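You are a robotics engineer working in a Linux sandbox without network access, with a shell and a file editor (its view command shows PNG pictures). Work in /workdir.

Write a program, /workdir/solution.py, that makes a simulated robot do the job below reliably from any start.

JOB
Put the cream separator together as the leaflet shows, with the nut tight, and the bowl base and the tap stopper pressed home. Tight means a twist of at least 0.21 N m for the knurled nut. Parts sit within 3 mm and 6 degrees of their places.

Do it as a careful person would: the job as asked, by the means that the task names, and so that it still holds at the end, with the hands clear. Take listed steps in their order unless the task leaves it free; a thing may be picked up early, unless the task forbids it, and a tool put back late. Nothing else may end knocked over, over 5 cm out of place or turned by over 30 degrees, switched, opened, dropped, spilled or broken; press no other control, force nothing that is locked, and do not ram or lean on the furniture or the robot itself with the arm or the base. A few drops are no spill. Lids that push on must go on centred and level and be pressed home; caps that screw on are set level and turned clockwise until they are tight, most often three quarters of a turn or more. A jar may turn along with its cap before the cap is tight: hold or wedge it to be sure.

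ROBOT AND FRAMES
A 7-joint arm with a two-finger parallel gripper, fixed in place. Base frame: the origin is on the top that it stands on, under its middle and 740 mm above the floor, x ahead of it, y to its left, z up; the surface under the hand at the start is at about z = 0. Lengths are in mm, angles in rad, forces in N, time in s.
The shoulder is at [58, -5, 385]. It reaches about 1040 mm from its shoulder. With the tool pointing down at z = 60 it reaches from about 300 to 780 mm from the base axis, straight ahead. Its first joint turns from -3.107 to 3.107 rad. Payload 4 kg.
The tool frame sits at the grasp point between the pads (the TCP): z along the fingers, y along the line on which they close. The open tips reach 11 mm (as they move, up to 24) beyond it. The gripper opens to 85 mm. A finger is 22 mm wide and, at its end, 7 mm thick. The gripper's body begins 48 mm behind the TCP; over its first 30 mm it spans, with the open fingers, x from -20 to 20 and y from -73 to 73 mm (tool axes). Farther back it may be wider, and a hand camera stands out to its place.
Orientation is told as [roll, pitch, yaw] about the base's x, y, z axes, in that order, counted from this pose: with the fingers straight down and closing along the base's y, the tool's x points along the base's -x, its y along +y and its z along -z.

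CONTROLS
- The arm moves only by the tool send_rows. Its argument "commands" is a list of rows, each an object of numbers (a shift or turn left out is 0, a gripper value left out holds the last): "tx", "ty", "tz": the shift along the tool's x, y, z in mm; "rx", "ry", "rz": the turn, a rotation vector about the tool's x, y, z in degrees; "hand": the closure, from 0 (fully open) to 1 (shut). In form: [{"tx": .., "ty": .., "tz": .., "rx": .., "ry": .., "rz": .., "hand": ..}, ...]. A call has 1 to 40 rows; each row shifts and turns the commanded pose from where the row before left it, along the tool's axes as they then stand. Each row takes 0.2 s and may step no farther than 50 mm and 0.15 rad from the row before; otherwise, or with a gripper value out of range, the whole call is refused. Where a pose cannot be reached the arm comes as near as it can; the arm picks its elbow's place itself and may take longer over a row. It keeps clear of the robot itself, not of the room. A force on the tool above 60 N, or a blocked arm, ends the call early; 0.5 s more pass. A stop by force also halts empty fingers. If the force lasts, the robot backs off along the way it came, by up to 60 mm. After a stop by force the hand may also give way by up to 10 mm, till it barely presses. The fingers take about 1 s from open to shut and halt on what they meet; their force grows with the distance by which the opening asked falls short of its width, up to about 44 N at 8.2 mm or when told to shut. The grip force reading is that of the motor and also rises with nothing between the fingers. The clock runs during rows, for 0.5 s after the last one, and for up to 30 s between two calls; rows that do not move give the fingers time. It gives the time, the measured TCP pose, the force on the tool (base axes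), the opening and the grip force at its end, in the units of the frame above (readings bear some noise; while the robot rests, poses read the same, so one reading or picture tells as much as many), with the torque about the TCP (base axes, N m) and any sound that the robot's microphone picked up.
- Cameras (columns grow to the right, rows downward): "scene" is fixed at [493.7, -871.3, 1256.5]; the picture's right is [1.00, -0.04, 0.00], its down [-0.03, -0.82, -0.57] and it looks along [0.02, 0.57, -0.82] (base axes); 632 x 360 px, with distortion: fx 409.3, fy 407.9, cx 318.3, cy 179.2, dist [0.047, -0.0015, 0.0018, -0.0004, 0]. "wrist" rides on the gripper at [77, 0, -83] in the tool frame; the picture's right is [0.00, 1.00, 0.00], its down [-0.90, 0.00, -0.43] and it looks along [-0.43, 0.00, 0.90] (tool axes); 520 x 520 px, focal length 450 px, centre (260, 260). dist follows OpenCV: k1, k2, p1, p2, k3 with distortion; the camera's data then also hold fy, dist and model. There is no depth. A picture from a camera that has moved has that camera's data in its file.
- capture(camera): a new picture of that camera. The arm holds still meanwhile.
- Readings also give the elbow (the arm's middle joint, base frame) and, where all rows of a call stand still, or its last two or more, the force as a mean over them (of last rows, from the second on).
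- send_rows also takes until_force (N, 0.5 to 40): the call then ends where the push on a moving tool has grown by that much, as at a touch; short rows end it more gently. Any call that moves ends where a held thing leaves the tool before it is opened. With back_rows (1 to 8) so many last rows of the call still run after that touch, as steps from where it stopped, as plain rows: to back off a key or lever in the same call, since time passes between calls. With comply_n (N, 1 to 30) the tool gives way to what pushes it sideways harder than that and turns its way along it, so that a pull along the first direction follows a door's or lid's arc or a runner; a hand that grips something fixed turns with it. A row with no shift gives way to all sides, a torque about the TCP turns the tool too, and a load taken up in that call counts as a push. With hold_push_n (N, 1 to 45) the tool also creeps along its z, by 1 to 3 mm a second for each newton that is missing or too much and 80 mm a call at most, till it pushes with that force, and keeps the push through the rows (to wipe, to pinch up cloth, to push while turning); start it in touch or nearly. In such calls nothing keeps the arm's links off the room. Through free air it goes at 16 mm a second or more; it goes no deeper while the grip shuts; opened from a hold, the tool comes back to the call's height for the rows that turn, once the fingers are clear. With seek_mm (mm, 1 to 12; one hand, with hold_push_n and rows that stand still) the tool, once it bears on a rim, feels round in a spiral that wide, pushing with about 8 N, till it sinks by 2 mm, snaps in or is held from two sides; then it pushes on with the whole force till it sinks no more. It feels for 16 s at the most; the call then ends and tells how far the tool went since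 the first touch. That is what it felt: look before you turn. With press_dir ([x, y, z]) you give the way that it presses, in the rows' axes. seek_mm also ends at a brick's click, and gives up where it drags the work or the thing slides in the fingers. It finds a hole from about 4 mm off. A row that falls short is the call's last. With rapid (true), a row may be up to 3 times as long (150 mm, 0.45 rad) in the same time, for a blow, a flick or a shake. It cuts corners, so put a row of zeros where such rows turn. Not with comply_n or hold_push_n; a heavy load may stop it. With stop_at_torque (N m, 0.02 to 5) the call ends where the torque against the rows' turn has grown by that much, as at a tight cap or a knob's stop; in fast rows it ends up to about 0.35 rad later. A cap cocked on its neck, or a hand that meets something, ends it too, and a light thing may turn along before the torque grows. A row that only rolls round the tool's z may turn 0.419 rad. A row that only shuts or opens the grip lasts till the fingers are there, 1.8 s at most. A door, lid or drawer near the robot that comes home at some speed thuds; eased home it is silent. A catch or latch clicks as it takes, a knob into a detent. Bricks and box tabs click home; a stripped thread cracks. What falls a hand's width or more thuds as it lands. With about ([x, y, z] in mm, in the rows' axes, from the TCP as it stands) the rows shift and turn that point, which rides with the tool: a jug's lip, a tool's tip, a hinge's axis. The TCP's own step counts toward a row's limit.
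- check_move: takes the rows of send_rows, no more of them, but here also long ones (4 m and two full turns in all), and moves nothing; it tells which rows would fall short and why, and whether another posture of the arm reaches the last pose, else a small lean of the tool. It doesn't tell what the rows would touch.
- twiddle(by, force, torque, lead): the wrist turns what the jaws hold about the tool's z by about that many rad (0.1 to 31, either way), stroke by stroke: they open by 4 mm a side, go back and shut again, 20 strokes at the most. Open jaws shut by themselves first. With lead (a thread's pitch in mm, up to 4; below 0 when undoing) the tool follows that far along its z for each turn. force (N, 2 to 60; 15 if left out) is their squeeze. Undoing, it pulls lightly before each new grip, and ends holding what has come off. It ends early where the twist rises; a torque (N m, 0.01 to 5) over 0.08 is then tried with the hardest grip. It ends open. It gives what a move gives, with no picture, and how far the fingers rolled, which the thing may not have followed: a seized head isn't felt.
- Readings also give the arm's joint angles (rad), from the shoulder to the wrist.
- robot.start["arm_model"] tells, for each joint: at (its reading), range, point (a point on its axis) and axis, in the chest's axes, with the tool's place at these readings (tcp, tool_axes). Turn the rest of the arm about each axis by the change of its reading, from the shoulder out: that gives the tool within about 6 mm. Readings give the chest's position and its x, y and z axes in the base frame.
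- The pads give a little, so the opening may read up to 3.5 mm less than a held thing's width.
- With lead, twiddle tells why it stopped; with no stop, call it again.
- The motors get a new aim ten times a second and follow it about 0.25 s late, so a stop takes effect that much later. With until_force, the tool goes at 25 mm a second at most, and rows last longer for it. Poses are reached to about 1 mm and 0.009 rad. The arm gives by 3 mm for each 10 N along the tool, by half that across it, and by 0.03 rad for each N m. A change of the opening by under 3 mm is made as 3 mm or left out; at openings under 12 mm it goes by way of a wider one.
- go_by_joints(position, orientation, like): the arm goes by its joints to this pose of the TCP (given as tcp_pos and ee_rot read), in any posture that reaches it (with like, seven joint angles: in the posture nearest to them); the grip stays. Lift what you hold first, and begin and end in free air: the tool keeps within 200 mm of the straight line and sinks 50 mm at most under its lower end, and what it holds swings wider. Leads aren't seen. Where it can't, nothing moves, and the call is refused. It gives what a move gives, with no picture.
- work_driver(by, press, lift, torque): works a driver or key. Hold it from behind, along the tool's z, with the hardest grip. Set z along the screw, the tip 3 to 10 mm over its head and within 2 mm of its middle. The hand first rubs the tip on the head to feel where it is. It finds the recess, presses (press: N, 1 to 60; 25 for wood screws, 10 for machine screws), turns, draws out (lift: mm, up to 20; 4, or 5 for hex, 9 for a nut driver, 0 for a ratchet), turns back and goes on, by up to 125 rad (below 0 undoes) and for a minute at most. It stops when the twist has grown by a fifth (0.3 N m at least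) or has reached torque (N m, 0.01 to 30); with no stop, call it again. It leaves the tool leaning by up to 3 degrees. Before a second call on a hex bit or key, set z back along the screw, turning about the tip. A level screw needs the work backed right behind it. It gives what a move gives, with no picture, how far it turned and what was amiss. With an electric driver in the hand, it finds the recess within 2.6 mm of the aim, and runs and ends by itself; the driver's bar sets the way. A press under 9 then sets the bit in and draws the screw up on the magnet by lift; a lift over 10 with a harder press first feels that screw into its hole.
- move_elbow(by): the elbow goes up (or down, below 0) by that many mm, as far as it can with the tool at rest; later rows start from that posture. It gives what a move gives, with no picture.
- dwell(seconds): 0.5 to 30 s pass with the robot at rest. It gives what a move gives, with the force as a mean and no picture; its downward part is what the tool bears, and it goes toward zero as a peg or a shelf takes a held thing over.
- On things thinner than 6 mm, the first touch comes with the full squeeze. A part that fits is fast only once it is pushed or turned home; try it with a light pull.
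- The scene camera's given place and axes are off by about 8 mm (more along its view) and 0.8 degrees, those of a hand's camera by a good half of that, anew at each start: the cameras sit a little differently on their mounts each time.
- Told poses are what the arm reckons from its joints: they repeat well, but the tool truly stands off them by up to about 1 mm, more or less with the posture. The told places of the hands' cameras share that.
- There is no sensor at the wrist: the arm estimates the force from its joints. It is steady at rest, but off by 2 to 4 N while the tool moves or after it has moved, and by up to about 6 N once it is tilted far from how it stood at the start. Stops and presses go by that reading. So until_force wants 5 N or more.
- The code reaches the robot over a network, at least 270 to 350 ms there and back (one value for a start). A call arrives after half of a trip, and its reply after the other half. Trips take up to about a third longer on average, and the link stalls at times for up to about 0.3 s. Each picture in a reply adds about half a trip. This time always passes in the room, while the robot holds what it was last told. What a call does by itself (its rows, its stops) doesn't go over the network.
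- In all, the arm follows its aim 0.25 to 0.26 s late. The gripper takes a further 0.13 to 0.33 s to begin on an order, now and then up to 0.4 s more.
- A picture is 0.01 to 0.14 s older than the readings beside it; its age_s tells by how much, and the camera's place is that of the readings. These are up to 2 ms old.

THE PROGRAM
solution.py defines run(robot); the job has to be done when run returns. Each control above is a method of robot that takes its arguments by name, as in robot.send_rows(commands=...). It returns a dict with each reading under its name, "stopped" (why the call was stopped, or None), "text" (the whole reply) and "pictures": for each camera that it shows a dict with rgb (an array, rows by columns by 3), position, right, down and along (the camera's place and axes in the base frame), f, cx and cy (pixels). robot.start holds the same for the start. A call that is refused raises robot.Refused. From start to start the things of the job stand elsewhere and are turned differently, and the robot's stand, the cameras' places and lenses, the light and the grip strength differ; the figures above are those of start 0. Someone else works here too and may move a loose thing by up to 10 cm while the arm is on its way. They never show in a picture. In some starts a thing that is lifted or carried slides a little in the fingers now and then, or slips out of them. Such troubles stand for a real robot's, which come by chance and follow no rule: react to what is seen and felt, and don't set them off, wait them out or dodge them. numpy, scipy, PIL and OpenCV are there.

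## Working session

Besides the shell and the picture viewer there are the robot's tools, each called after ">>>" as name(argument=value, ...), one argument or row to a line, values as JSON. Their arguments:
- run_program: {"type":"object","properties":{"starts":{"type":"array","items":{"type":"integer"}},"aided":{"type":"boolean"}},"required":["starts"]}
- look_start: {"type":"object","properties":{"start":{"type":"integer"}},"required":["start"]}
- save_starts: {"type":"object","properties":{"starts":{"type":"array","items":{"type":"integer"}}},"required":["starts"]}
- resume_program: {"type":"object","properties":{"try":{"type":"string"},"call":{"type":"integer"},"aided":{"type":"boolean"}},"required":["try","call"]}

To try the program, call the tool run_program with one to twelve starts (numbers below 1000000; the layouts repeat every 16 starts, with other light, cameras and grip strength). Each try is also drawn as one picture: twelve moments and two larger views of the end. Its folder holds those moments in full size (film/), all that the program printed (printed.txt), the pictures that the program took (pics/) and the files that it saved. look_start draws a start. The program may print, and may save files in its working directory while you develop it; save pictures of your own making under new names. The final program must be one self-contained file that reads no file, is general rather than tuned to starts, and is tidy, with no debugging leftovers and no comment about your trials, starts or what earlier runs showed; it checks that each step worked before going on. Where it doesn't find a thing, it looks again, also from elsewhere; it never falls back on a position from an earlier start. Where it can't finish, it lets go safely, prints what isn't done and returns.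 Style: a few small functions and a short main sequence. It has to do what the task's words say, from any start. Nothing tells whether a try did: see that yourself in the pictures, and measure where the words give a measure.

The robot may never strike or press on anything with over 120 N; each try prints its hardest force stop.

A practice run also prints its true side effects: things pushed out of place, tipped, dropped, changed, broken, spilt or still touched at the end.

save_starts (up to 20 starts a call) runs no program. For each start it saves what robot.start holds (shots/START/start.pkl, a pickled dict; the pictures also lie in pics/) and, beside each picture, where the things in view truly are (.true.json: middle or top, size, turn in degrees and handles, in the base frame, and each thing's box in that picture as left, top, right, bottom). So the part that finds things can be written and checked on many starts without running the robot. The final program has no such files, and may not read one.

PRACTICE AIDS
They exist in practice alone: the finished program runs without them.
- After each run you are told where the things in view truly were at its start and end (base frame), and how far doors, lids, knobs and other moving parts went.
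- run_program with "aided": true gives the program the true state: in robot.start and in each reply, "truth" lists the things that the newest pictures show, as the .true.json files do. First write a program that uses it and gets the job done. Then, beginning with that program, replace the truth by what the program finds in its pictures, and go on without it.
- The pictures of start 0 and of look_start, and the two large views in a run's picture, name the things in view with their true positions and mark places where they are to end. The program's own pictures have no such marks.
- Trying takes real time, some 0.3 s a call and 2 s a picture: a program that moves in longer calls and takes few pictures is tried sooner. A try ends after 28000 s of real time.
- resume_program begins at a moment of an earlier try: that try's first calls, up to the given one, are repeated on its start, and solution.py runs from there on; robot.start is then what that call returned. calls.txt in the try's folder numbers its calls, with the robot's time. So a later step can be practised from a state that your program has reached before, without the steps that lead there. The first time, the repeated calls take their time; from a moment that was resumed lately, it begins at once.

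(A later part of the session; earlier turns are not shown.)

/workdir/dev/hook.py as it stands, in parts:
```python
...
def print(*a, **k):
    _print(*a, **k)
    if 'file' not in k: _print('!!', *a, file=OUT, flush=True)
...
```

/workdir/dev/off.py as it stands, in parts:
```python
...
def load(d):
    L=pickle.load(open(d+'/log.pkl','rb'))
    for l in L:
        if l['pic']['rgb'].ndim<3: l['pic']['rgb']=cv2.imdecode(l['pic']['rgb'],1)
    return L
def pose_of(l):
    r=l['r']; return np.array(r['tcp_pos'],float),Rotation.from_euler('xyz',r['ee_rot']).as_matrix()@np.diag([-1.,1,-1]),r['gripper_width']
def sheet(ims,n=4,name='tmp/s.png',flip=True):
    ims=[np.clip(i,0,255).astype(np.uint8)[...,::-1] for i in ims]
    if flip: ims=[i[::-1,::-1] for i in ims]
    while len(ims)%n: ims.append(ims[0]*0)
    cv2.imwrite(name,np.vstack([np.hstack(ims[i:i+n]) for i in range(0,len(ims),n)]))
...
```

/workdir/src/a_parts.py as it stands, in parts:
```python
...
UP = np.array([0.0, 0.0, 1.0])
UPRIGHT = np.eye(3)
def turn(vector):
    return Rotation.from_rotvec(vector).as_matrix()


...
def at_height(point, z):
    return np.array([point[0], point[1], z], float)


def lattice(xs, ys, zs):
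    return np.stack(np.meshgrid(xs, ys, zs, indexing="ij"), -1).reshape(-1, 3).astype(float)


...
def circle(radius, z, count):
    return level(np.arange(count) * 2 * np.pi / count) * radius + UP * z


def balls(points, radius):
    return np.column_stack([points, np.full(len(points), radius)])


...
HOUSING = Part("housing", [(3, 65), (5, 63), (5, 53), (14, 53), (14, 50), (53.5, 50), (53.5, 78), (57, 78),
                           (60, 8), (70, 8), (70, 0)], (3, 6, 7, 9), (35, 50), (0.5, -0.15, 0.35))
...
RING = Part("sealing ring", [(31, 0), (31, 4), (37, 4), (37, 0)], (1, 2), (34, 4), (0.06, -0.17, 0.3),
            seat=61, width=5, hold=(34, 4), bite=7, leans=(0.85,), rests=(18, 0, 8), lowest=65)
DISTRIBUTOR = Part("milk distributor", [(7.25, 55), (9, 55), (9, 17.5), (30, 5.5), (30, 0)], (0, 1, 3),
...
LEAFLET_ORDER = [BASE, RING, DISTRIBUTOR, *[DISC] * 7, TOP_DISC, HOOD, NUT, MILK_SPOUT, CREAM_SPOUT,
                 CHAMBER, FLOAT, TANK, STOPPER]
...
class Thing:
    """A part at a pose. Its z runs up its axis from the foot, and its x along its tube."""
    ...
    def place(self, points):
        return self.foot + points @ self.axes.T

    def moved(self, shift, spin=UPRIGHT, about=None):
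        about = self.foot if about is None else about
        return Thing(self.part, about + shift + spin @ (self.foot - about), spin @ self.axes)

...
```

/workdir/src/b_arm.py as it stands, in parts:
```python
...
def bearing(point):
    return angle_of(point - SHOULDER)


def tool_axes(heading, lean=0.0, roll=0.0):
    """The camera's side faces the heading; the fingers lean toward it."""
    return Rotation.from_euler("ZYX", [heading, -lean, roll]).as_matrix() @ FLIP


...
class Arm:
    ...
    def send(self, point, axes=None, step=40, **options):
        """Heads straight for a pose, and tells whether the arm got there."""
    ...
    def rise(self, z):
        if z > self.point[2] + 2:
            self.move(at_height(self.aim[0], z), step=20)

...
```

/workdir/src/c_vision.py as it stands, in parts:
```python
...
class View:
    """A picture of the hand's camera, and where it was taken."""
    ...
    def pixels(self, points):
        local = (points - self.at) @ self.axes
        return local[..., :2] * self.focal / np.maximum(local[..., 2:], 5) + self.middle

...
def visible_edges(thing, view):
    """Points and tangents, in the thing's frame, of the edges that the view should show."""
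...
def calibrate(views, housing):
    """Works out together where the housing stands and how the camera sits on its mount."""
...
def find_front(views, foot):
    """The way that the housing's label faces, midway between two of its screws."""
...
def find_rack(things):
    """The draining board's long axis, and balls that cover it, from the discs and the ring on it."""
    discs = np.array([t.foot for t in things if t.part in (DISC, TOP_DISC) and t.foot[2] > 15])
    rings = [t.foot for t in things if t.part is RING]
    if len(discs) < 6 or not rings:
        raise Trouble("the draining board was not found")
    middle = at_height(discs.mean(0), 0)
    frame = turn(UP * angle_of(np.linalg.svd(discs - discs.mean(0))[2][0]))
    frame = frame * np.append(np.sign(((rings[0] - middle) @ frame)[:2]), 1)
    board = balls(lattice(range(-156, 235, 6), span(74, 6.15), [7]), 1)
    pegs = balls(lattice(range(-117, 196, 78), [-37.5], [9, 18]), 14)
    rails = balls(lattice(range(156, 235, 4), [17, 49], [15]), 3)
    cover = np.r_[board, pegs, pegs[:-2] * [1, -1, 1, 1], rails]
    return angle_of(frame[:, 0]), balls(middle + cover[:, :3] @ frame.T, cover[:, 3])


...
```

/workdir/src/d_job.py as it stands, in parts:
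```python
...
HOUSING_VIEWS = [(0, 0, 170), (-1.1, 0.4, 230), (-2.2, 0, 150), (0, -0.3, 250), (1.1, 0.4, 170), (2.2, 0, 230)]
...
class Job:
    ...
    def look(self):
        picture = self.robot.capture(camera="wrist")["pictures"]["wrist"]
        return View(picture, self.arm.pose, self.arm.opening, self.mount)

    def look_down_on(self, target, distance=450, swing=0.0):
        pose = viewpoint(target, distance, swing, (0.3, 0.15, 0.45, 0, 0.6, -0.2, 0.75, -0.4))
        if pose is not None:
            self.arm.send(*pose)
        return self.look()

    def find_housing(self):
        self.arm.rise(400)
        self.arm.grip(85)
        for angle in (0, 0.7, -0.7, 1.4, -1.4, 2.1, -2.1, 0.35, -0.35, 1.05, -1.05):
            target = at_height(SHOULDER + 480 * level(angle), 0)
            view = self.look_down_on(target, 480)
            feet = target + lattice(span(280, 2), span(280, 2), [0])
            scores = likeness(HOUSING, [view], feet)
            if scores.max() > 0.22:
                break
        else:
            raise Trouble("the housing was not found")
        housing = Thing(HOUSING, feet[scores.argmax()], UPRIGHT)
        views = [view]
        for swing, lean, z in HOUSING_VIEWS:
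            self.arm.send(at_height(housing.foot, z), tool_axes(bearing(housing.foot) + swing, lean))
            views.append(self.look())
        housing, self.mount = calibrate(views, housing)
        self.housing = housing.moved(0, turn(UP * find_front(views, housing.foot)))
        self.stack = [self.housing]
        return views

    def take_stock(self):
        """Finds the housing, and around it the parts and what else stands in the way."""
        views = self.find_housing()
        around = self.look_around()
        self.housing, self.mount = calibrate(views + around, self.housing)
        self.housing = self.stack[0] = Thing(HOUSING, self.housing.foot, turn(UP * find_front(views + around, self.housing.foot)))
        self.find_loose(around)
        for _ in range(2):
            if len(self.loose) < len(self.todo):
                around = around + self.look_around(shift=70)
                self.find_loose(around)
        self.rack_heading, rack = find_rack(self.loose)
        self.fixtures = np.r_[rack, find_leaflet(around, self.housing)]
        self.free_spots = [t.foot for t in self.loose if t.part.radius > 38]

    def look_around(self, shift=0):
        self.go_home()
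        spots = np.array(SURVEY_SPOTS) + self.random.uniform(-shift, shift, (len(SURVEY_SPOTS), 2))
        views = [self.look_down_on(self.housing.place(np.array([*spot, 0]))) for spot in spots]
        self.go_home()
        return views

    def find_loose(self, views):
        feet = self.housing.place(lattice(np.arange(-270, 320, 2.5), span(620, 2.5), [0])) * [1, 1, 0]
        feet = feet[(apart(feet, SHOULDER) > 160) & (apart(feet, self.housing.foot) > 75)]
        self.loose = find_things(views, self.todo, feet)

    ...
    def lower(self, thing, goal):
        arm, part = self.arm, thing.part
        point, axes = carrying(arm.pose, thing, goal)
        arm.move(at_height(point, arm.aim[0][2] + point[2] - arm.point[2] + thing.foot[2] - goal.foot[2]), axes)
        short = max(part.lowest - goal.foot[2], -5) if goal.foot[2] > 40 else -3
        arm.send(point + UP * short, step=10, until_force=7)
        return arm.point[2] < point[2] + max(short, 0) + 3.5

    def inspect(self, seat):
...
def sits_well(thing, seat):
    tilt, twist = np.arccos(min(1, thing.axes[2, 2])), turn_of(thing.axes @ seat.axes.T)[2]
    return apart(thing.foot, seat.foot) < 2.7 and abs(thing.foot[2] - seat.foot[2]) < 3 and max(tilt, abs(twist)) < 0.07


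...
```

```bash
cd /workdir && cat dev/hook.py dev/build.sh dev/off.py
```

```text
# ---------------- development hook
import pickle, time, sys, traceback
np.set_printoptions(precision=1, suppress=True, linewidth=200)
LOG = []; OUT = open('dev.txt', 'w'); T0 = time.time()
def dbg(*a):
    print(*a, file=OUT, flush=True)
def _desc(t):
    return None if t is None else f"{t.foot} tilt {np.degrees(t.axes[:2,2])} yaw {np.degrees(angle_of(t.axes[:,0])):.1f}"
class Spy:
    def __init__(s, r): s.r = r; s.start = r.start; s.Refused = r.Refused; s.n = 0; s.truth = None; s.clock = 0
    def __getattr__(s, k):
        def f(**kw):
            r = getattr(s.r, k)(**kw); s.n += 1; s.clock = r.get('clock', s.clock)
            if k == 'capture':
                s.truth = r.get('truth'); s.pic = r['pictures']['wrist']
            elif r.get('stopped') or r.get('heard') or k != 'send_rows':
                dbg(f"    #{s.n} {k} {[(a,b) for a,b in kw.items() if a!='commands']} p={r['tcp_pos']} F={r['ft_force']} w={r['gripper_width']} heard={r.get('heard')} {r.get('fingers rolled','')} {str(r.get('stopped'))[:170]}")
            return r
        return f
_look = Job.look
def look(s):
    v = _look(s); who = sys._getframe(1).f_code.co_name
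    pic = dict(s.robot.pic)
    LOG.append(dict(name=who + ' ' + (s.todo[0].name if s.todo else ''), pic=pic, r={k: v for k, v in s.arm.reply.items() if k not in ('pictures', 'text')}, truth=s.robot.truth, mount=s.mount, call=s.robot.n))
    return v
Job.look = look
_locate = locate
def locate(guesses, view, shifts, lift, tilt):
    t, q = _locate(guesses, view, shifts, lift, tilt); who = sys._getframe(1).f_code.co_name; g = guesses[0]
    if who != 'calibrate':
        tr = ''
        c = t.place(UP * t.part.height / 2) + (t.axes[:, 0] * 29 if t.part.tube else 0)
        T = [x for x in (SPY.truth or []) if x['name'] == t.part.name]
        if T:
            x = min(T, key=lambda x: np.linalg.norm(c - x['centre'])); tr = f"err {c - x['centre']} truetilt {x['tilt']}"
        A = JOB.arm.axes
        dbg(f"  [{len(LOG)-1}] #{SPY.n} {who} q={q:.2f} d={t.grip_point - g.grip_point} dtool={(t.grip_point - g.grip_point) @ A} dturn={np.degrees(turn_of(t.axes @ g.axes.T))} foot={t.foot} {tr}")
        LOG[-1].update(part=t.part.name, guess=(g.foot, g.axes), seen=(t.foot, t.axes), q=q)
    return t, q
def _wrap(name, show):
    f = getattr(Job, name)
    def g(s, *a, **k):
        r = f(s, *a, **k); m = show(s, r, *a)
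        if m: dbg(m)
        return r
    setattr(Job, name, g)
_wrap('pick', lambda s, r, p: f"  picked cost={p.cost:.1f} swing={wrap(p.grasp[0]-bearing(p.thing.foot)):.2f} lean={p.grasp[1]} side={p.grasp[2]} hold={p.thing.part.hold} w={s.arm.opening} j={s.arm.reply['joint angles']}")
_wrap('lower', lambda s, r, t, g: f"  lowered ok={r} swing={wrap(tool_angles(s.arm.axes)[0]-bearing(s.arm.point)):.2f} lean={tool_angles(s.arm.axes)[1]:.2f} dz={s.arm.point[2]-carrying(pose_last(), t, g)[0][2]:.1f} F={s.arm.reply['ft_force']}")
_wrap('inspect', lambda s, r, seat: r and f"  inspected off={r.foot-seat.foot} turn={np.degrees(turn_of(r.axes@seat.axes.T))}")
_wrap('find_loose', lambda s, r, v: f"loose {len(s.loose)}/{len(s.todo)} " + ' '.join(f"{t.part.name[-6:]}{t.foot.round().astype(int)}" for t in s.loose))
_wrap('take_stock', lambda s, r: f"housing {s.housing.foot} front {np.degrees(angle_of(s.housing.axes[:,0])):.0f} mount {s.mount*[1,1,1,1e3,1e3,1e3]}")
def pose_last():
    r = LOG[-1]['r']; return np.array(r['tcp_pos']), Rotation.from_euler("xyz", r["ee_rot"]).as_matrix() @ np.diag([-1.0, 1.0, -1.0])
_install = Job.install
def install(s, part):
    dbg(f"== {part.name} #{SPY.n} t={SPY.clock} real={time.time()-T0:.0f} cpu={time.process_time():.0f}")
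    STATES[SPY.n] = pickle.dumps({k: _pack(v) for k, v in s.__dict__.items() if k not in ('robot', 'arm')})
    return _install(s, part)
Job.install = install
STATES = {}
def _pack(v):
    if isinstance(v, Thing): return ('T', v.part.name, v.foot, v.axes)
    if isinstance(v, Part): return ('P', v.name)
    if isinstance(v, list): return [_pack(x) for x in v]
    return v
def _unpack(v):
    P = {p.name: p for p in LEAFLET_ORDER + [HOUSING]}
    if isinstance(v, tuple) and v and isinstance(v[0], str): return Thing(P[v[1]], v[2], v[3]) if v[0] == 'T' else P[v[1]]
    if isinstance(v, list): return [_unpack(x) for x in v]
    return v
_init = Job.__init__
def init(s, r):
    global JOB; JOB = s; _init(s, r)
Job.__init__ = init
_print = print
def print(*a, **k):
    _print(*a, **k)
    if 'file' not in k: _print('!!', *a, file=OUT, flush=True)
_run = run
RESUME = None
def run(robot):
    global SPY, LEAFLET_ORDER
    SPY = Spy(robot)
    if RESUME:
        state = {k: _unpack(v) for k, v in pickle.loads(RESUME).items()}
        def take_stock(s): s.__dict__.update(state)
        Job.take_stock = take_stock
        LEAFLET_ORDER = list(state['todo'])
    try:
        _run(SPY)
    finally:
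        dbg(f"end #{SPY.n} t={SPY.clock} real={time.time()-T0:.0f} cpu={time.process_time():.0f}")
        for l in LOG: l['pic']['rgb'] = cv2.imencode('.png', l['pic']['rgb'])[1]
        pickle.dump(LOG, open('log.pkl', 'wb')); pickle.dump(STATES, open('states.pkl', 'wb'))
cd /workdir
cat src/a_parts.py src/b_arm.py src/c_vision.py src/d_job.py > solution.py
[ "$1" = final ] && exit
cat dev/hook.py >> solution.py
if [ -n "$1" ]; then python3 - "$1" "$2" >> solution.py <<'P'
import sys,pickle,glob
S=pickle.load(open(glob.glob(f'runs/{sys.argv[1]}*/states.pkl')[0],'rb'))
print('RESUME =',repr(S[int(sys.argv[2])]))
P
fi
import pickle,sys,time
sys.path.insert(0,'/workdir/dev')
import numpy as np,cv2
from scipy.spatial.transform import Rotation
np.set_printoptions(precision=2,suppress=True,linewidth=200)
def load(d):
    L=pickle.load(open(d+'/log.pkl','rb'))
    for l in L:
        if l['pic']['rgb'].ndim<3: l['pic']['rgb']=cv2.imdecode(l['pic']['rgb'],1)
    return L
def pose_of(l):
    r=l['r']; return np.array(r['tcp_pos'],float),Rotation.from_euler('xyz',r['ee_rot']).as_matrix()@np.diag([-1.,1,-1]),r['gripper_width']
def sheet(ims,n=4,name='tmp/s.png',flip=True):
    ims=[np.clip(i,0,255).astype(np.uint8)[...,::-1] for i in ims]
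    if flip: ims=[i[::-1,::-1] for i in ims]
    while len(ims)%n: ims.append(ims[0]*0)
    cv2.imwrite(name,np.vstack([np.hstack(ims[i:i+n]) for i in range(0,len(ims),n)]))
def truth_of(L,i=0):
    T={}
    for t in L[i]['truth']:
        c=np.array(t['centre'],float); c[2]=t['foot_top_z'][0]; y=np.radians(t['yaw'])
        if 'spout' in t['name']: c[:2]+=29*np.array([np.sin(y),-np.cos(y)])
        T.setdefault(t['name'],[]).append((c,y+np.pi/2))
    return T
```

View /workdir/start0/pics/000_scene.png

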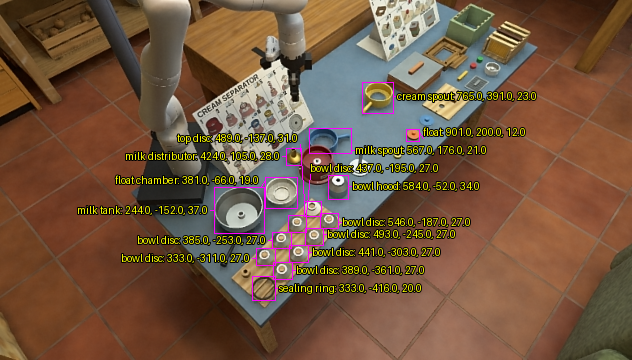

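```bash
cd /workdir && python3 - <<'P'
s=open('src/c_vision.py').read()
s=s.replace("""    pegs = balls(lattice(range(-117, 196, 78), [-37.5], [9, 18]), 14)
""","""    pegs = balls(np.r_[lattice(range(-117, 118, 78), [-38, 38], [9, 18]), lattice([195], [-46], [9, 18])], 14)
""").replace("cover = np.r_[board, pegs, pegs[:-2] * [1, -1, 1, 1], rails]","cover = np.r_[board, pegs, rails]")
open('src/c_vision.py','w').write(s)
P
bash dev/build.sh && python3 -c "import solution" && ls runs | tail -3; rm -f dev.txt
```

```text
025_start15
025_start8
025_start9
```

>>> run_program(
  starts=[0],
  aided=true,
)

```text
start 0: the program ran to its end; ended at 444 s after 206 calls; force stops 0; side effects: none; picture: runs/026_start0/film.png
truly, at the start (base frame, mm): sealing ring middle [333.0, -416.0, 20.0], turned 48.0 degrees; milk distributor middle [424.0, 105.0, 28.0], turned 39.0 degrees; bowl disc middle [389.0, -361.0, 27.0], turned 48.0 degrees; bowl disc middle [441.0, -303.0, 27.0], turned 48.0 degrees; bowl disc middle [493.0, -245.0, 27.0], turned 48.0 degrees; bowl disc middle [546.0, -187.0, 27.0], turned 48.0 degrees; bowl disc middle [333.0, -311.0, 27.0], turned 48.0 degrees; bowl disc middle [385.0, -253.0, 27.0], turned 48.0 degrees; bowl disc middle [437.0, -195.0, 27.0], turned 48.0 degrees; top disc middle [489.0, -137.0, 31.0], turned 48.0 degrees; bowl hood middle [584.0, -52.0, 34.0], turned 51.0 degrees; milk spout middle [567.0, 176.0, 21.0], turned -72.0 degrees; cream spout middle [765.0, 391.0, 23.0], turned 140.0 degrees; float chamber middle [381.0, -66.0, 19.0], turned 47.0 degrees; float middle [901.0, 200.0, 12.0], turned 141.0 degrees; milk tank middle [244.0, -152.0, 37.0], turned 47.0 degrees
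truly, at the end (base frame, mm): sealing ring middle [523.0, 46.0, 65.0], turned 95.0 degrees; milk distributor middle [424.0, 105.0, 28.0], turned 39.0 degrees; bowl disc middle [389.0, -361.0, 27.0], turned 48.0 degrees; bowl disc middle [441.0, -303.0, 27.0], turned 48.0 degrees; bowl disc middle [493.0, -245.0, 27.0], turned 48.0 degrees; bowl disc middle [546.0, -187.0, 27.0], turned 48.0 degrees; bowl disc middle [333.0, -311.0, 27.0], turned 48.0 degrees; bowl disc middle [385.0, -253.0, 27.0], turned 48.0 degrees; bowl disc middle [437.0, -195.0, 27.0], turned 48.0 degrees; top disc middle [489.0, -137.0, 31.0], turned 48.0 degrees; bowl hood middle [584.0, -52.0, 34.0], turned 51.0 degrees; milk spout middle [567.0, 176.0, 21.0], turned -72.0 degrees; cream spout middle [765.0, 391.0, 23.0], turned 140.0 degrees; float chamber middle [381.0, -66.0, 19.0], turned 47.0 degrees; float middle [901.0, 200.0, 12.0], turned 141.0 degrees; milk tank middle [244.0, -152.0, 37.0], turned 47.0 degrees
  return _methods._mean(a, axis=axis, dtype=dtype,
  ret = ret.dtype.type(ret / rcount)
sealing ring: it would not go onto its seat
Stopped because the sealing ring could not be put in. Not done: sealing ring, milk distributor, bowl disc, bowl disc, bowl disc, bowl disc, bowl disc, bowl disc, bowl disc, top disc, bowl hood, knurled nut, milk spout, cream spout, float chamber, float, milk tank, tap stopper.
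```

```bash
cd /workdir && cat runs/026_start0/dev.txt | cut -c1-260; head -5 runs/026_start0/calls.txt | cut -c1-200
```

```text
loose 18/19 k tank[ 243 -152    0]  spout[539 166   0]  spout[784 412   0] hamber[381 -66   0] l base[672  46   0] l hood[584 -52   0] ibutor[424 105   0] l disc[ 545 -188   20] l disc[ 493 -246   20] l disc[ 436 -195   20] p disc[ 489 -137   20] l disc[ 384 -
loose 19/19 k tank[ 243 -152    0]  spout[539 166   0]  spout[784 412   0] hamber[381 -66   0] l base[672  46   0] l hood[584 -52   0] ibutor[424 105   0] l disc[ 545 -188   20] l disc[ 436 -195   20] l disc[ 384 -253   20] l disc[ 332 -311   20] p disc[ 489 -
housing [512.4  45.8  -0.4] front -44 mount [ 4.   3.4 -4.1 -9.4  4.5 14.3]
== bowl base #51 t=99.2 real=107 cpu=35
  [23] #54 sight q=0.76 d=[-0.1 -0.2  0. ] dtool=[-0.1  0.2 -0. ] dturn=[0. 0. 0.] foot=[671.7  45.6  -0.1] 
  [24] #57 sight q=0.74 d=[0.2 0.1 0. ] dtool=[ 0.2 -0.1 -0. ] dturn=[ 0. -0. -0.] foot=[672.   45.7  -0. ] 
  picked cost=0.0 swing=-0.02 lean=0 side=1 hold=(0, 90) w=14.0 j=[-0.023, 1.073, -0.204, 1.171, 0.225, 0.92, -0.161]
  [25] #62 sight_held q=0.70 d=[ 1.1 -0.3 -0.3] dtool=[1.1 0.3 0.3] dturn=[ 0.1 -0.   0. ] foot=[513.7  45.4 113.8] 
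    #64 send_rows [('until_force', 7)] p=[512.2, 46.0, 141.3] F=[-0.8, 0.7, -0.2] w=14.0 heard=None  stopped in row 7: the force on the tool changed by as much as was asked; the commanded pose now lies on the row's line, as far along as the tool got
  lowered ok=True swing=-0.05 lean=0.00 dz=1.4 F=[-0.8, 0.7, -0.2]
  [26] #68 inspect q=0.94 d=[ 0.6 -0.   2.5] dtool=[ 0.6  0.1 -2.5] dturn=[0.  0.1 0. ] foot=[512.8  45.9  55.1] 
  inspected off=[0.4 0.  2.5] turn=[0.  0.1 0. ]
    #72 send_rows [('until_force', 40)] p=[513.1, 45.6, 168.9] F=[-2.1, 0.6, 2.3] w=0.0 heard=snap  stopped in row 6: the force on the tool changed by as much as was asked; the commanded pose now lies on the row's line, as far along as the tool got
== sealing ring #72 t=157.4 real=148 cpu=35
  [27] #77 sight q=0.79 d=[-0.2  0.1  0. ] dtool=[-0.  -0.3 -0. ] dturn=[ 0.  0. -0.] foot=[ 332.7 -416.1   18. ] err [-0.3 -0.1 -0. ] truetilt 0
  [28] #80 sight q=0.75 d=[0.1 0.1 0. ] dtool=[0.1 0.  0.1] dturn=[ 0.  0. -0.] foot=[ 332.8 -416.    18. ] err [-0.2 -0.  -0. ] truetilt 0
  picked cost=63.6 swing=1.83 lean=0.85 side=1 hold=(34, 4) w=5.6 j=[-1.702, 1.599, -1.021, 0.965, 0.379, 1.321, 1.963]
  [29] #86 sight_held q=0.83 d=[-0.7 -2.2  3.7] dtool=[ 1.3 -0.9 -4.1] dturn=[-0.3  0.6 -0. ] foot=[511.4  44.1 171.8] err [-0.6 -0.9  0.8] truetilt 4
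    #88 send_rows [('until_force', 7)] p=[546.7, 39.2, 90.1] F=[-2.7, 1.1, 2.0] w=5.6 heard=None  stopped in row 11: the force on the tool changed by as much as was asked; the commanded pose now lies on the row's line, as far along as the tool got
  lowered ok=False swing=1.56 lean=0.85 dz=11.8 F=[-2.7, 1.1, 2.0]
  [30] #90 sight_held q=0.73 d=[ 0.3 -0.4 -0.4] dtool=[-0.6  0.3 -0. ] dturn=[1.9 0.2 0. ] foot=[511.7  45.9 171.2] err [-0.3 -1.2  1.2] truetilt 3
    #92 send_rows [('until_force', 7)] p=[546.4, 40.2, 90.5] F=[-0.5, 0.8, 1.5] w=5.6 heard=None  stopped in row 11: the force on the tool changed by as much as was asked; the commanded pose now lies on the row's line, as far along as the tool got
  lowered ok=False swing=1.55 lean=0.82 dz=11.5 F=[-0.5, 0.8, 1.5]
  [31] #94 sight_held q=0.81 d=[-1.1  1.7 -1. ] dtool=[ 0.5 -1.   1.9] dturn=[-5.6  0.7 -0.1] foot=[510.7  46.8 170. ] err [-1.3  1.   0. ] truetilt 4
    #96 send_rows [('until_force', 7)] p=[549.8, 36.4, 88.7] F=[-2.3, 2.4, 1.1] w=5.6 heard=None  stopped in row 11: the force on the tool changed by as much as was asked; the commanded pose now lies on the row's line, as far along as the tool got
  lowered ok=False swing=1.57 lean=0.91 dz=9.1 F=[-2.3, 2.4, 1.1]
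  [32] #98 sight_held q=0.79 d=[0.5 0.1 0.5] dtool=[ 0.4  0.5 -0.2] dturn=[ 0.1  0.7 -0. ] foot=[514.4  45.6 170.1] err [-1.6  0.6  0.1] truetilt 4
    #100 send_rows [('until_force', 7)] p=[547.0, 38.9, 89.7] F=[-1.9, 0.4, 1.4] w=5.6 heard=None  stopped in row 11: the force on the tool changed by as much as was asked; the commanded pose now lies on the row's line, as far along as the tool got
  lowered ok=False swing=1.59 lean=0.91 dz=10.1 F=[-1.9, 0.4, 1.4]
  [33] #102 sight_held q=0.79 d=[-0.1 -0.   0. ] dtool=[ 0.  -0.1 -0. ] dturn=[-0.1  0.5 -0. ] foot=[511.2  47.  170.4] err [-1.8  1.   0.4] truetilt 4
    #104 send_rows [('until_force', 7)] p=[546.0, 37.3, 89.6] F=[-2.1, -0.1, 2.0] w=5.6 heard=None  stopped in row 11: the force on the tool changed by as much as was asked; the commanded pose now lies on the row's line, as far along as the tool got
  lowered ok=False swing=1.60 lean=0.91 dz=9.8 F=[-2.1, -0.1, 2.0]
  [34] #106 sight_held q=0.77 d=[ 0.3 -1.   0. ] dtool=[-0.6  0.3 -0.8] dturn=[2.1 0.3 0.1] foot=[510.9  44.7 170.3] err [-1.1  0.6  0.3] truetilt 4
    #108 send_rows [('until_force', 7)] p=[545.1, 37.7, 90.1] F=[-1.4, 0.5, 2.1] w=5.6 heard=None  stopped in row 11: the force on the tool changed by as much as was asked; the commanded pose now lies on the row's line, as far along as the tool got
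  lowered ok=False swing=1.61 lean=0.88 dz=9.8 F=[-1.4, 0.5, 2.1]
  [35] #110 sight_held q=0.82 d=[-0.2  0.2  0.9] dtool=[ 0.9 -0.1 -0.4] dturn=[-0.6  0.3 -0. ] foot=[511.   45.8 169.8] err [-1.   0.8 -0.2] truetilt 2
    #112 send_rows [('until_force', 7)] p=[547.8, 35.9, 90.0] F=[-1.8, 1.0, 2.1] w=5.6 heard=None  stopped in row 11: the force on the tool changed by as much as was asked; the commanded pose now lies on the row's line, as far along as the tool got
  lowered ok=False swing=1.61 lean=0.88 dz=10.5 F=[-1.8, 1.0, 2.1]
!! sealing ring: it would not go onto its seat
loose 17/18 k tank[ 243 -152    0]  spout[539 167   0]  spout[784 412   0] hamber[380 -66   0] l hood[584 -52   0] ibutor[423 105   0] l disc[ 441 -303   20] l disc[ 493 -246   20] l disc[ 384 -253   20] l disc[ 545 -188   20] p disc[ 488 -136   20] l disc[ 33
loose 17/18 k tank[ 243 -152    0]  spout[539 166   0]  spout[784 413   0] hamber[381 -66   0] l hood[584 -52   0] ibutor[424 105   0] l disc[ 436 -195   20] l disc[ 332 -311   20] l disc[ 384 -253   20] l disc[ 441 -304   20] l disc[ 545 -188   20] p disc[ 48
loose 17/18 k tank[ 243 -152    0]  spout[539 167   0]  spout[784 413   0] hamber[381 -66   0] l hood[584 -52   0] ibutor[424 105   0] l disc[ 437 -195   20] l disc[ 545 -188   20] l disc[ 493 -246   20] p disc[ 489 -137   20] l disc[ 441 -303   20] l disc[ 38
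loose 17/18 k tank[ 243 -152    0]  spout[539 166   0]  spout[784 412   0] hamber[381 -66   0] l hood[584 -52   0] ibutor[424 104   0] l disc[ 437 -195   20] l disc[ 332 -311   20] l disc[ 384 -253   20] l disc[ 545 -188   20] p disc[ 489 -137   20] l disc[ 49
loose 17/18 k tank[ 243 -152    0]  spout[539 166   0]  spout[784 412   0] hamber[381 -66   0] l hood[584 -52   0] ibutor[424 105   0] l disc[ 437 -195   20] p disc[ 489 -137   20] l disc[ 545 -188   20] l disc[ 493 -246   20] l disc[ 384 -253   20] l disc[ 44
!! Stopped because the sealing ring could not be put in. Not done: sealing ring, milk distributor, bowl disc, bowl disc, bowl disc, bowl disc, bowl disc, bowl disc, bowl disc, top disc, bowl hood, knurled nut, milk spout, cream spout, float chamber, float, mil
end #206 t=444.3 real=460 cpu=92
1 1.1 s send_rows
2 6.9 s send_rows
3 7.2 s capture
4 9.2 s send_rows
5 9.6 s capture
```

View /workdir/runs/026_start0/film.png

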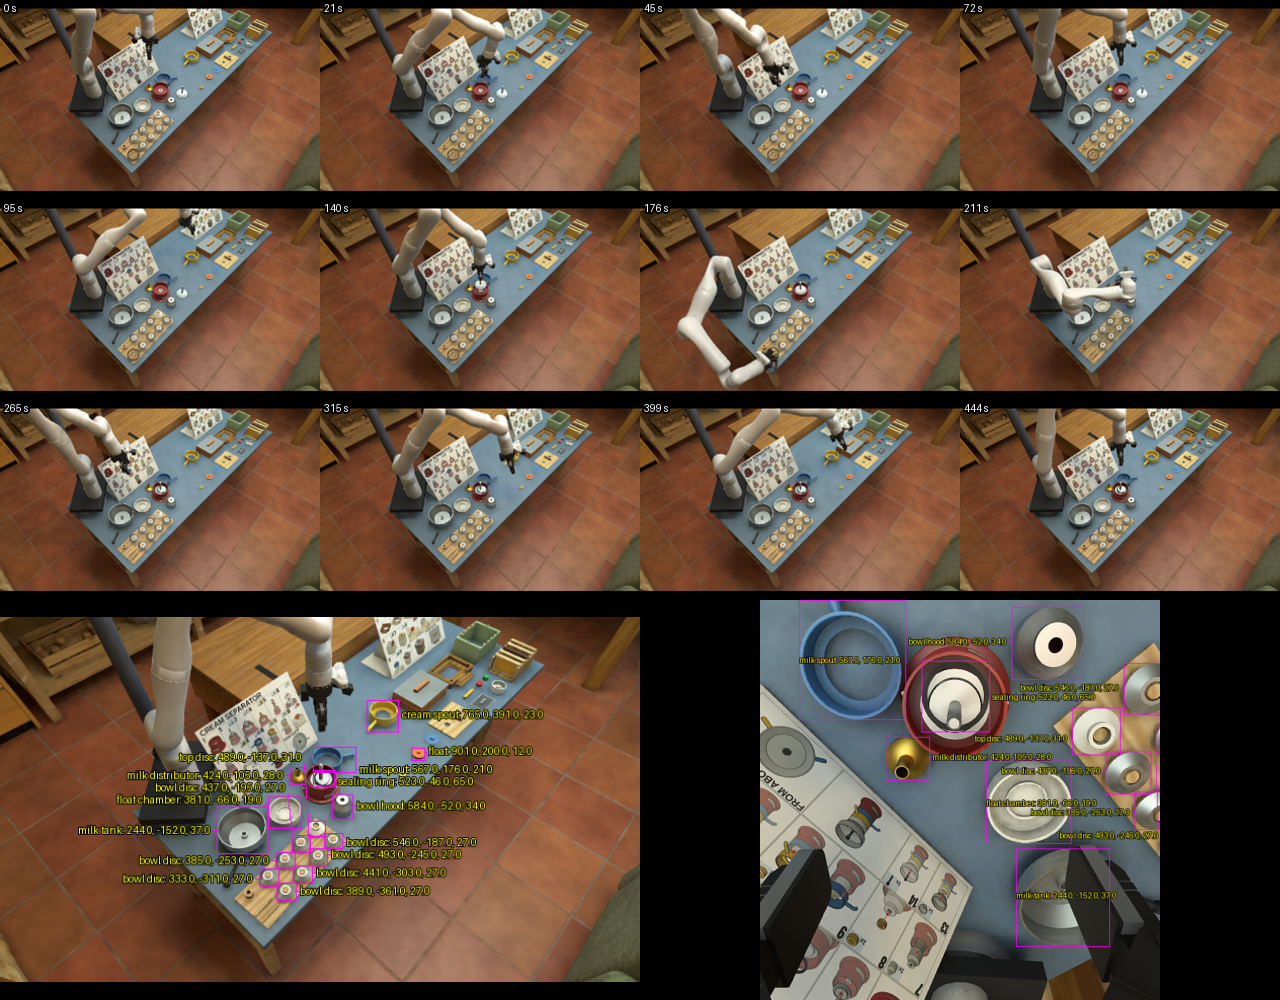

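```bash
cd /workdir && head -2 runs/026_start0/dev.txt | cut -c240-700; cat > dev/show.py <<'P'
import sys,glob
sys.path.insert(0,'/workdir/dev')
from off import *
exec(open('/workdir/src/a_parts.py').read()+open('/workdir/src/b_arm.py').read()+open('/workdir/src/c_vision.py').read())
P={p.name:p for p in LEAFLET_ORDER}
d=glob.glob(f'/workdir/runs/{sys.argv[1]}*')[0]
L=load(d); ims=[]
for i in map(int,sys.argv[2:]):
    l=L[i]; p,a,w=pose_of(l); v=View(l['pic'],(p,a),w,l['mount']); im=l['pic']['rgb'].copy()
    im=(255*(im/255.)**0.7).astype(np.uint8)
    if 'seen' in l:
        for key,c in (('guess',(255,0,0)),('seen',(0,255,0))):
            t=Thing(P[l['part']],*l[key]); pts,_=visible_edges(t,v)
            for q in v.pixels(t.place(pts))[::2]: 
                x,y=int(round(q[0])),int(round(q[1]))
                if 0<=x<520 and 0<=y<520: cv2.circle(im,(x,y),1,c,-1)
    im=np.ascontiguousarray(im); cv2.putText(im,f"{i} {l['name']}",(5,15),0,0.5,(255,255,0),1)
    ims.append(im)
sheet(ims,min(len(ims),3),name='/workdir/tmp/s.png',flip=False)
P
python3 dev/show.py 026 28 29 31
```

```text
7   20] l disc[ 384 -253   20] l disc[ 332 -311   20] l disc[ 389 -362   20] l disc[ 441 -304   20] ed nut[823  99   0] topper[ 231 -256   10] g ring[ 333 -416   18]
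1   20] p disc[ 489 -137   20] l disc[ 493 -246   20] l disc[ 389 -362   20] l disc[ 441 -304   20] float[901 199   0] ed nut[823  99   0] topper[ 223 -259    6] g ring[ 333 -416   18]
```

View /workdir/tmp/s.png

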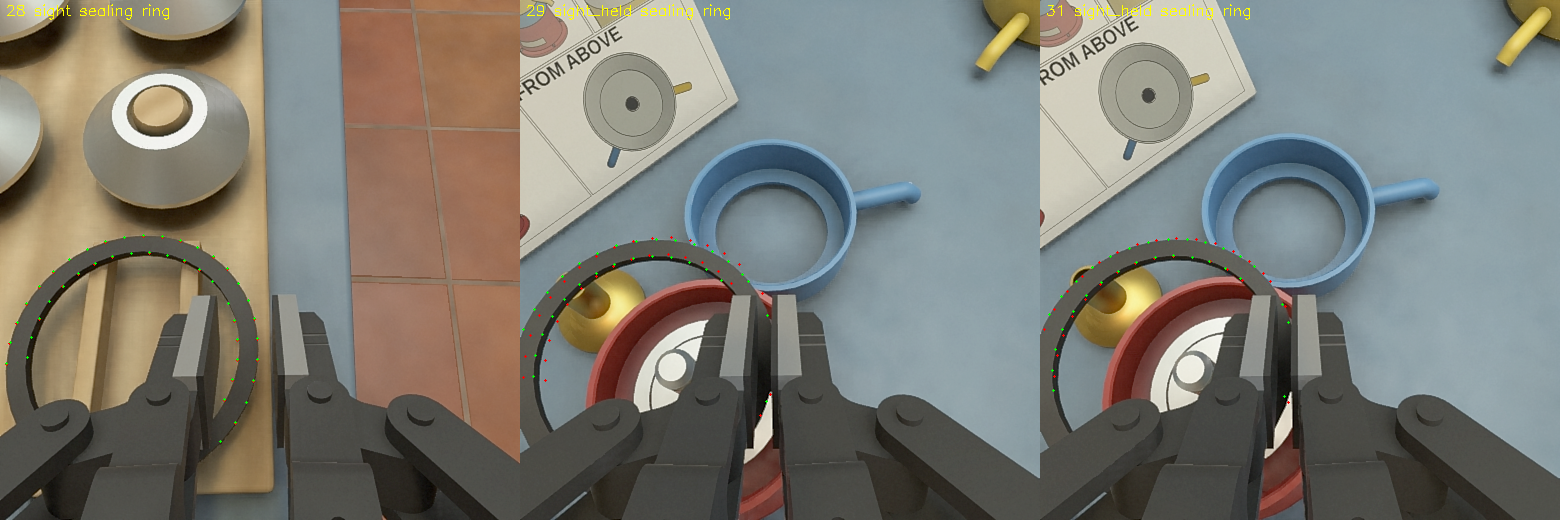

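```bash
cd /workdir && python3 - <<'P'
import sys
sys.path.insert(0,'dev')
from off import *
L=load('runs/026_start0')
for i in range(0,23): print(i,L[i]['name'],L[i]['r']['tcp_pos'],L[i]['r']['ee_rot'],L[i]['r']['clock'])
sheet([cv2.resize(l['pic']['rgb'],(390,390)) for l in L[7:15]],4,flip=False)
P
```

```text
0 look_down_on bowl base [513.0, 0.4, 357.8] [-0.002, 0.302, -3.14] 6.9
1 find_housing bowl base [517.9, 51.7, 169.8] [0.0, -0.003, -3.028] 9.2
2 find_housing bowl base [517.7, 51.8, 230.6] [0.0, 0.401, 2.152] 12.8
3 find_housing bowl base [518.4, 52.0, 149.3] [0.0, 0.007, 1.05] 16.2
4 find_housing bowl base [518.0, 52.4, 249.7] [-0.004, -0.3, -3.028] 21.1
5 find_housing bowl base [517.7, 52.7, 170.0] [0.002, 0.398, -1.925] 25.0
6 find_housing bowl base [518.0, 51.8, 229.9] [-0.002, 0.0, -0.831] 28.5
7 look_down_on bowl base [403.0, -335.9, 329.2] [0.002, 0.298, 2.368] 36.7
8 look_down_on bowl base [659.7, -369.3, 328.9] [-0.002, 0.297, 2.592] 39.4
9 look_down_on bowl base [655.4, -99.2, 328.6] [0.004, 0.303, 2.974] 42.1
10 look_down_on bowl base [395.4, -78.6, 328.6] [-0.005, 0.304, 2.918] 44.8
11 look_down_on bowl base [398.4, 183.3, 328.6] [0.0, 0.298, -2.651] 47.7
12 look_down_on bowl base [657.0, 167.8, 328.2] [-0.004, 0.3, -2.869] 50.3
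13 look_down_on bowl base [641.1, 429.3, 328.8] [0.005, 0.304, -2.504] 53.0
14 look_down_on bowl base [406.3, 444.7, 328.5] [-0.005, 0.298, -2.233] 56.3
15 look_down_on bowl base [223.4, -229.2, 328.3] [-0.005, 0.152, 2.199] 75.6
16 look_down_on bowl base [293.7, -348.1, 327.5] [0.0, 0.297, 2.164] 77.8
17 look_down_on bowl base [422.7, -162.5, 327.7] [-0.002, 0.304, 2.724] 81.1
18 look_down_on bowl base [361.9, 11.7, 328.2] [0.006, 0.305, -3.102] 83.4
19 look_down_on bowl base [527.1, 183.6, 327.3] [0.0, 0.297, -2.77] 86.0
20 look_down_on bowl base [795.7, 21.7, 329.3] [-0.003, 0.299, -3.11] 89.7
21 look_down_on bowl base [812.3, 197.7, 306.4] [-0.002, 0.602, -2.887] 92.0
22 look_down_on bowl base [724.8, 367.0, 327.1] [0.0, 0.3, -2.636] 95.1
```

View /workdir/tmp/s.png

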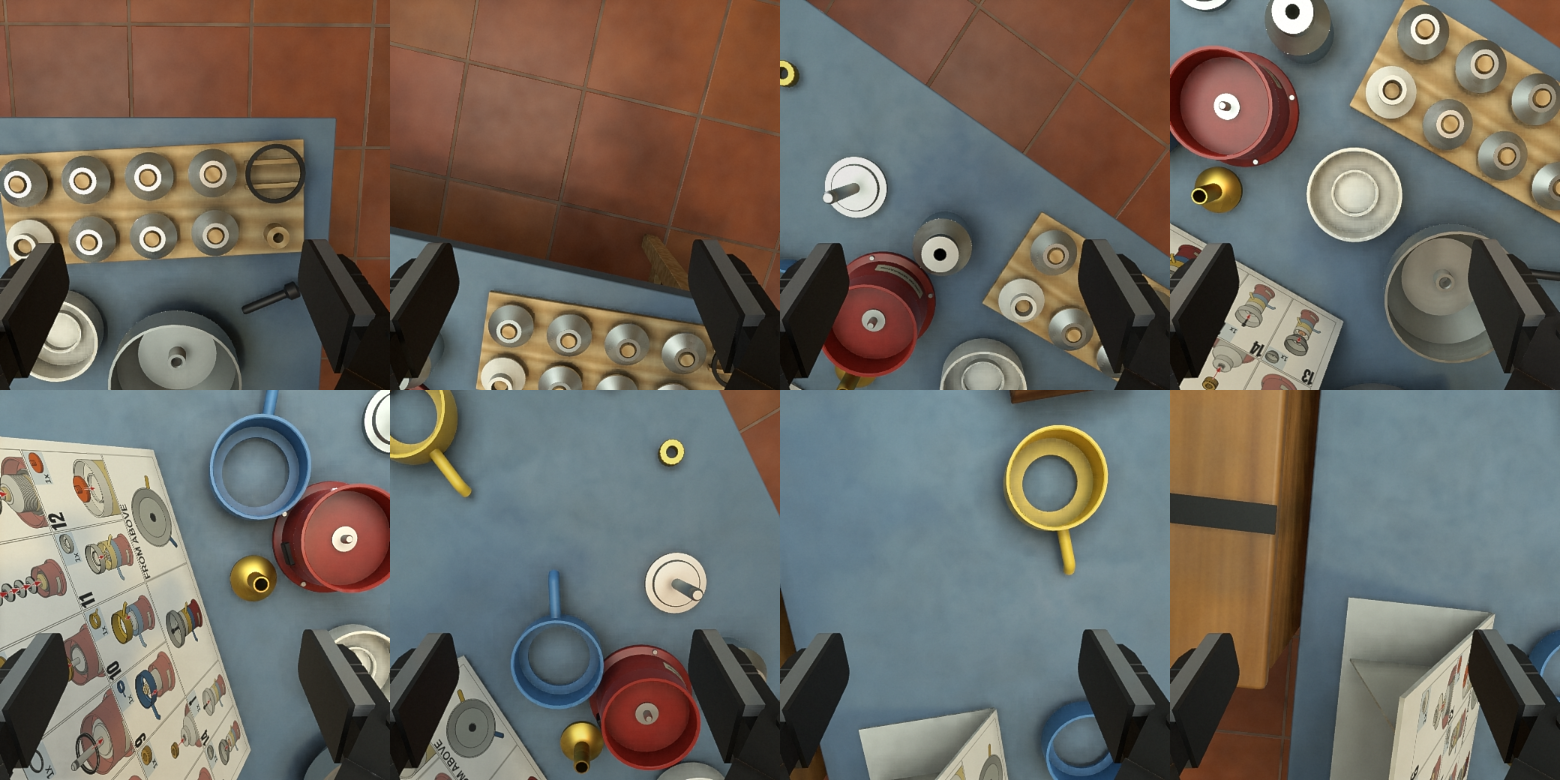

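```bash
cd /workdir && python3 - <<'P'
s=open('src/d_job.py').read()
a=s.index("        housing = Thing(HOUSING, feet[scores.argmax()], UPRIGHT)\n")
b=s.index("        self.find_loose(around)\n")
s=s[:a]+'''        foot, views = feet[scores.argmax()], [view]
        for swing, lean, z in HOUSING_VIEWS:
            self.arm.send(at_height(foot, z), tool_axes(bearing(foot) + swing, lean))
            views.append(self.look())
        self.arm.rise(330)
        views += [self.look_down_on(foot + aside) for aside in circle(160, 0, 5)]
        self.measure_housing(views, foot)
        return views

    def measure_housing(self, views, foot):
        housing, self.mount = calibrate(views, Thing(HOUSING, foot, UPRIGHT))
        self.housing = housing.moved(0, turn(UP * find_front(views, housing.foot)))
        self.stack = [self.housing]

    def take_stock(self):
        """Finds the housing, and around it the parts and what else stands in the way."""
        views = self.find_housing()
        around = self.look_around()
        self.measure_housing(views + around, self.housing.foot)
'''+s[b:]
s=s.replace('''        short = max(part.lowest - goal.foot[2], -5) if goal.foot[2] > 40 else -3
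        arm.send(point + UP * short, step=10, until_force=7)
        return arm.point[2] < point[2] + max(short, 0) + 3.5
''','''        arm.send(point - UP * 5, step=10, until_force=7)
        return arm.point[2] < point[2] + max(part.lowest - goal.foot[2], 0) + 4
''')
open('src/d_job.py','w').write(s)
s=open('src/a_parts.py').read()
s=s.replace("seat=61, width=5, hold=(34, 4), bite=7, leans=(0.85,), rests=(18, 0, 8), lowest=65)","seat=61, width=5, hold=(34, 4), bite=6, leans=(0.85,), rests=(18, 0, 8), lowest=71)")
open('src/a_parts.py','w').write(s)
s=open('src/d_job.py').read()
s=s.replace("abs(thing.foot[2] - seat.foot[2]) < 3 and","abs(thing.foot[2] - seat.foot[2]) < 4 and")
open('src/d_job.py','w').write(s)
P
bash dev/build.sh && python3 -c "import solution"; rm -f dev.txt
```

```text
(no output)
```

>>> run_program(
  starts=[0],
  aided=true,
)

```text
start 0: the program ran to its end; ended at 706 s after 365 calls; force stops 0; side effects: sep disc4 on the floor; picture: runs/027_start0/film.png
truly, at the start (base frame, mm): sealing ring middle [333.0, -416.0, 20.0], turned 48.0 degrees; milk distributor middle [424.0, 105.0, 28.0], turned 39.0 degrees; bowl disc middle [389.0, -361.0, 27.0], turned 48.0 degrees; bowl disc middle [441.0, -303.0, 27.0], turned 48.0 degrees; bowl disc middle [493.0, -245.0, 27.0], turned 48.0 degrees; bowl disc middle [546.0, -187.0, 27.0], turned 48.0 degrees; bowl disc middle [333.0, -311.0, 27.0], turned 48.0 degrees; bowl disc middle [385.0, -253.0, 27.0], turned 48.0 degrees; bowl disc middle [437.0, -195.0, 27.0], turned 48.0 degrees; top disc middle [489.0, -137.0, 31.0], turned 48.0 degrees; bowl hood middle [584.0, -52.0, 34.0], turned 51.0 degrees; milk spout middle [567.0, 176.0, 21.0], turned -72.0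 degrees; cream spout middle [765.0, 391.0, 23.0], turned 140.0 degrees; float chamber middle [381.0, -66.0, 19.0], turned 47.0 degrees; float middle [901.0, 200.0, 12.0], turned 141.0 degrees; milk tank middle [244.0, -152.0, 37.0], turned 47.0 degrees
truly, at the end (base frame, mm): sealing ring middle [513.0, 46.0, 63.0], turned -107.0 degrees; milk distributor middle [513.0, 46.0, 94.0], turned -148.0 degrees; bowl disc middle [514.0, 46.0, 101.0], turned 153.0 degrees; bowl disc middle [514.0, 46.0, 93.0], turned 48.0 degrees; bowl disc middle [339.0, -277.0, -733.0], turned -28.0 degrees; top disc middle [489.0, -137.0, 31.0], turned 48.0 degrees; bowl hood middle [584.0, -52.0, 34.0], turned 51.0 degrees; milk spout middle [567.0, 176.0, 21.0], turned -72.0 degrees; cream spout middle [765.0, 391.0, 23.0], turned 140.0 degrees; float chamber middle [381.0, -66.0, 19.0], turned 47.0 degrees; float middle [901.0, 200.0, 12.0], turned 141.0 degrees; milk tank middle [244.0, -152.0, 37.0], turned 47.0 degrees; bowl base middle [513.0, 46.0, 99.0], turned 31.0 degrees; knurled nut middle [824.0, 99.0, 6.0], turned 31.0 degrees; tap stopper middle [211.0, -296.0, 9.0], turned 7.0 degrees; cream separator leaflet middle [290.0, 208.0, 133.0], turned 45.0 degrees
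bowl disc: it slipped out of the fingers
Stopped because the bowl disc could not be put in. Not done: bowl disc, top disc, bowl hood, knurled nut, milk spout, cream spout, float chamber, float, milk tank, tap stopper.
```

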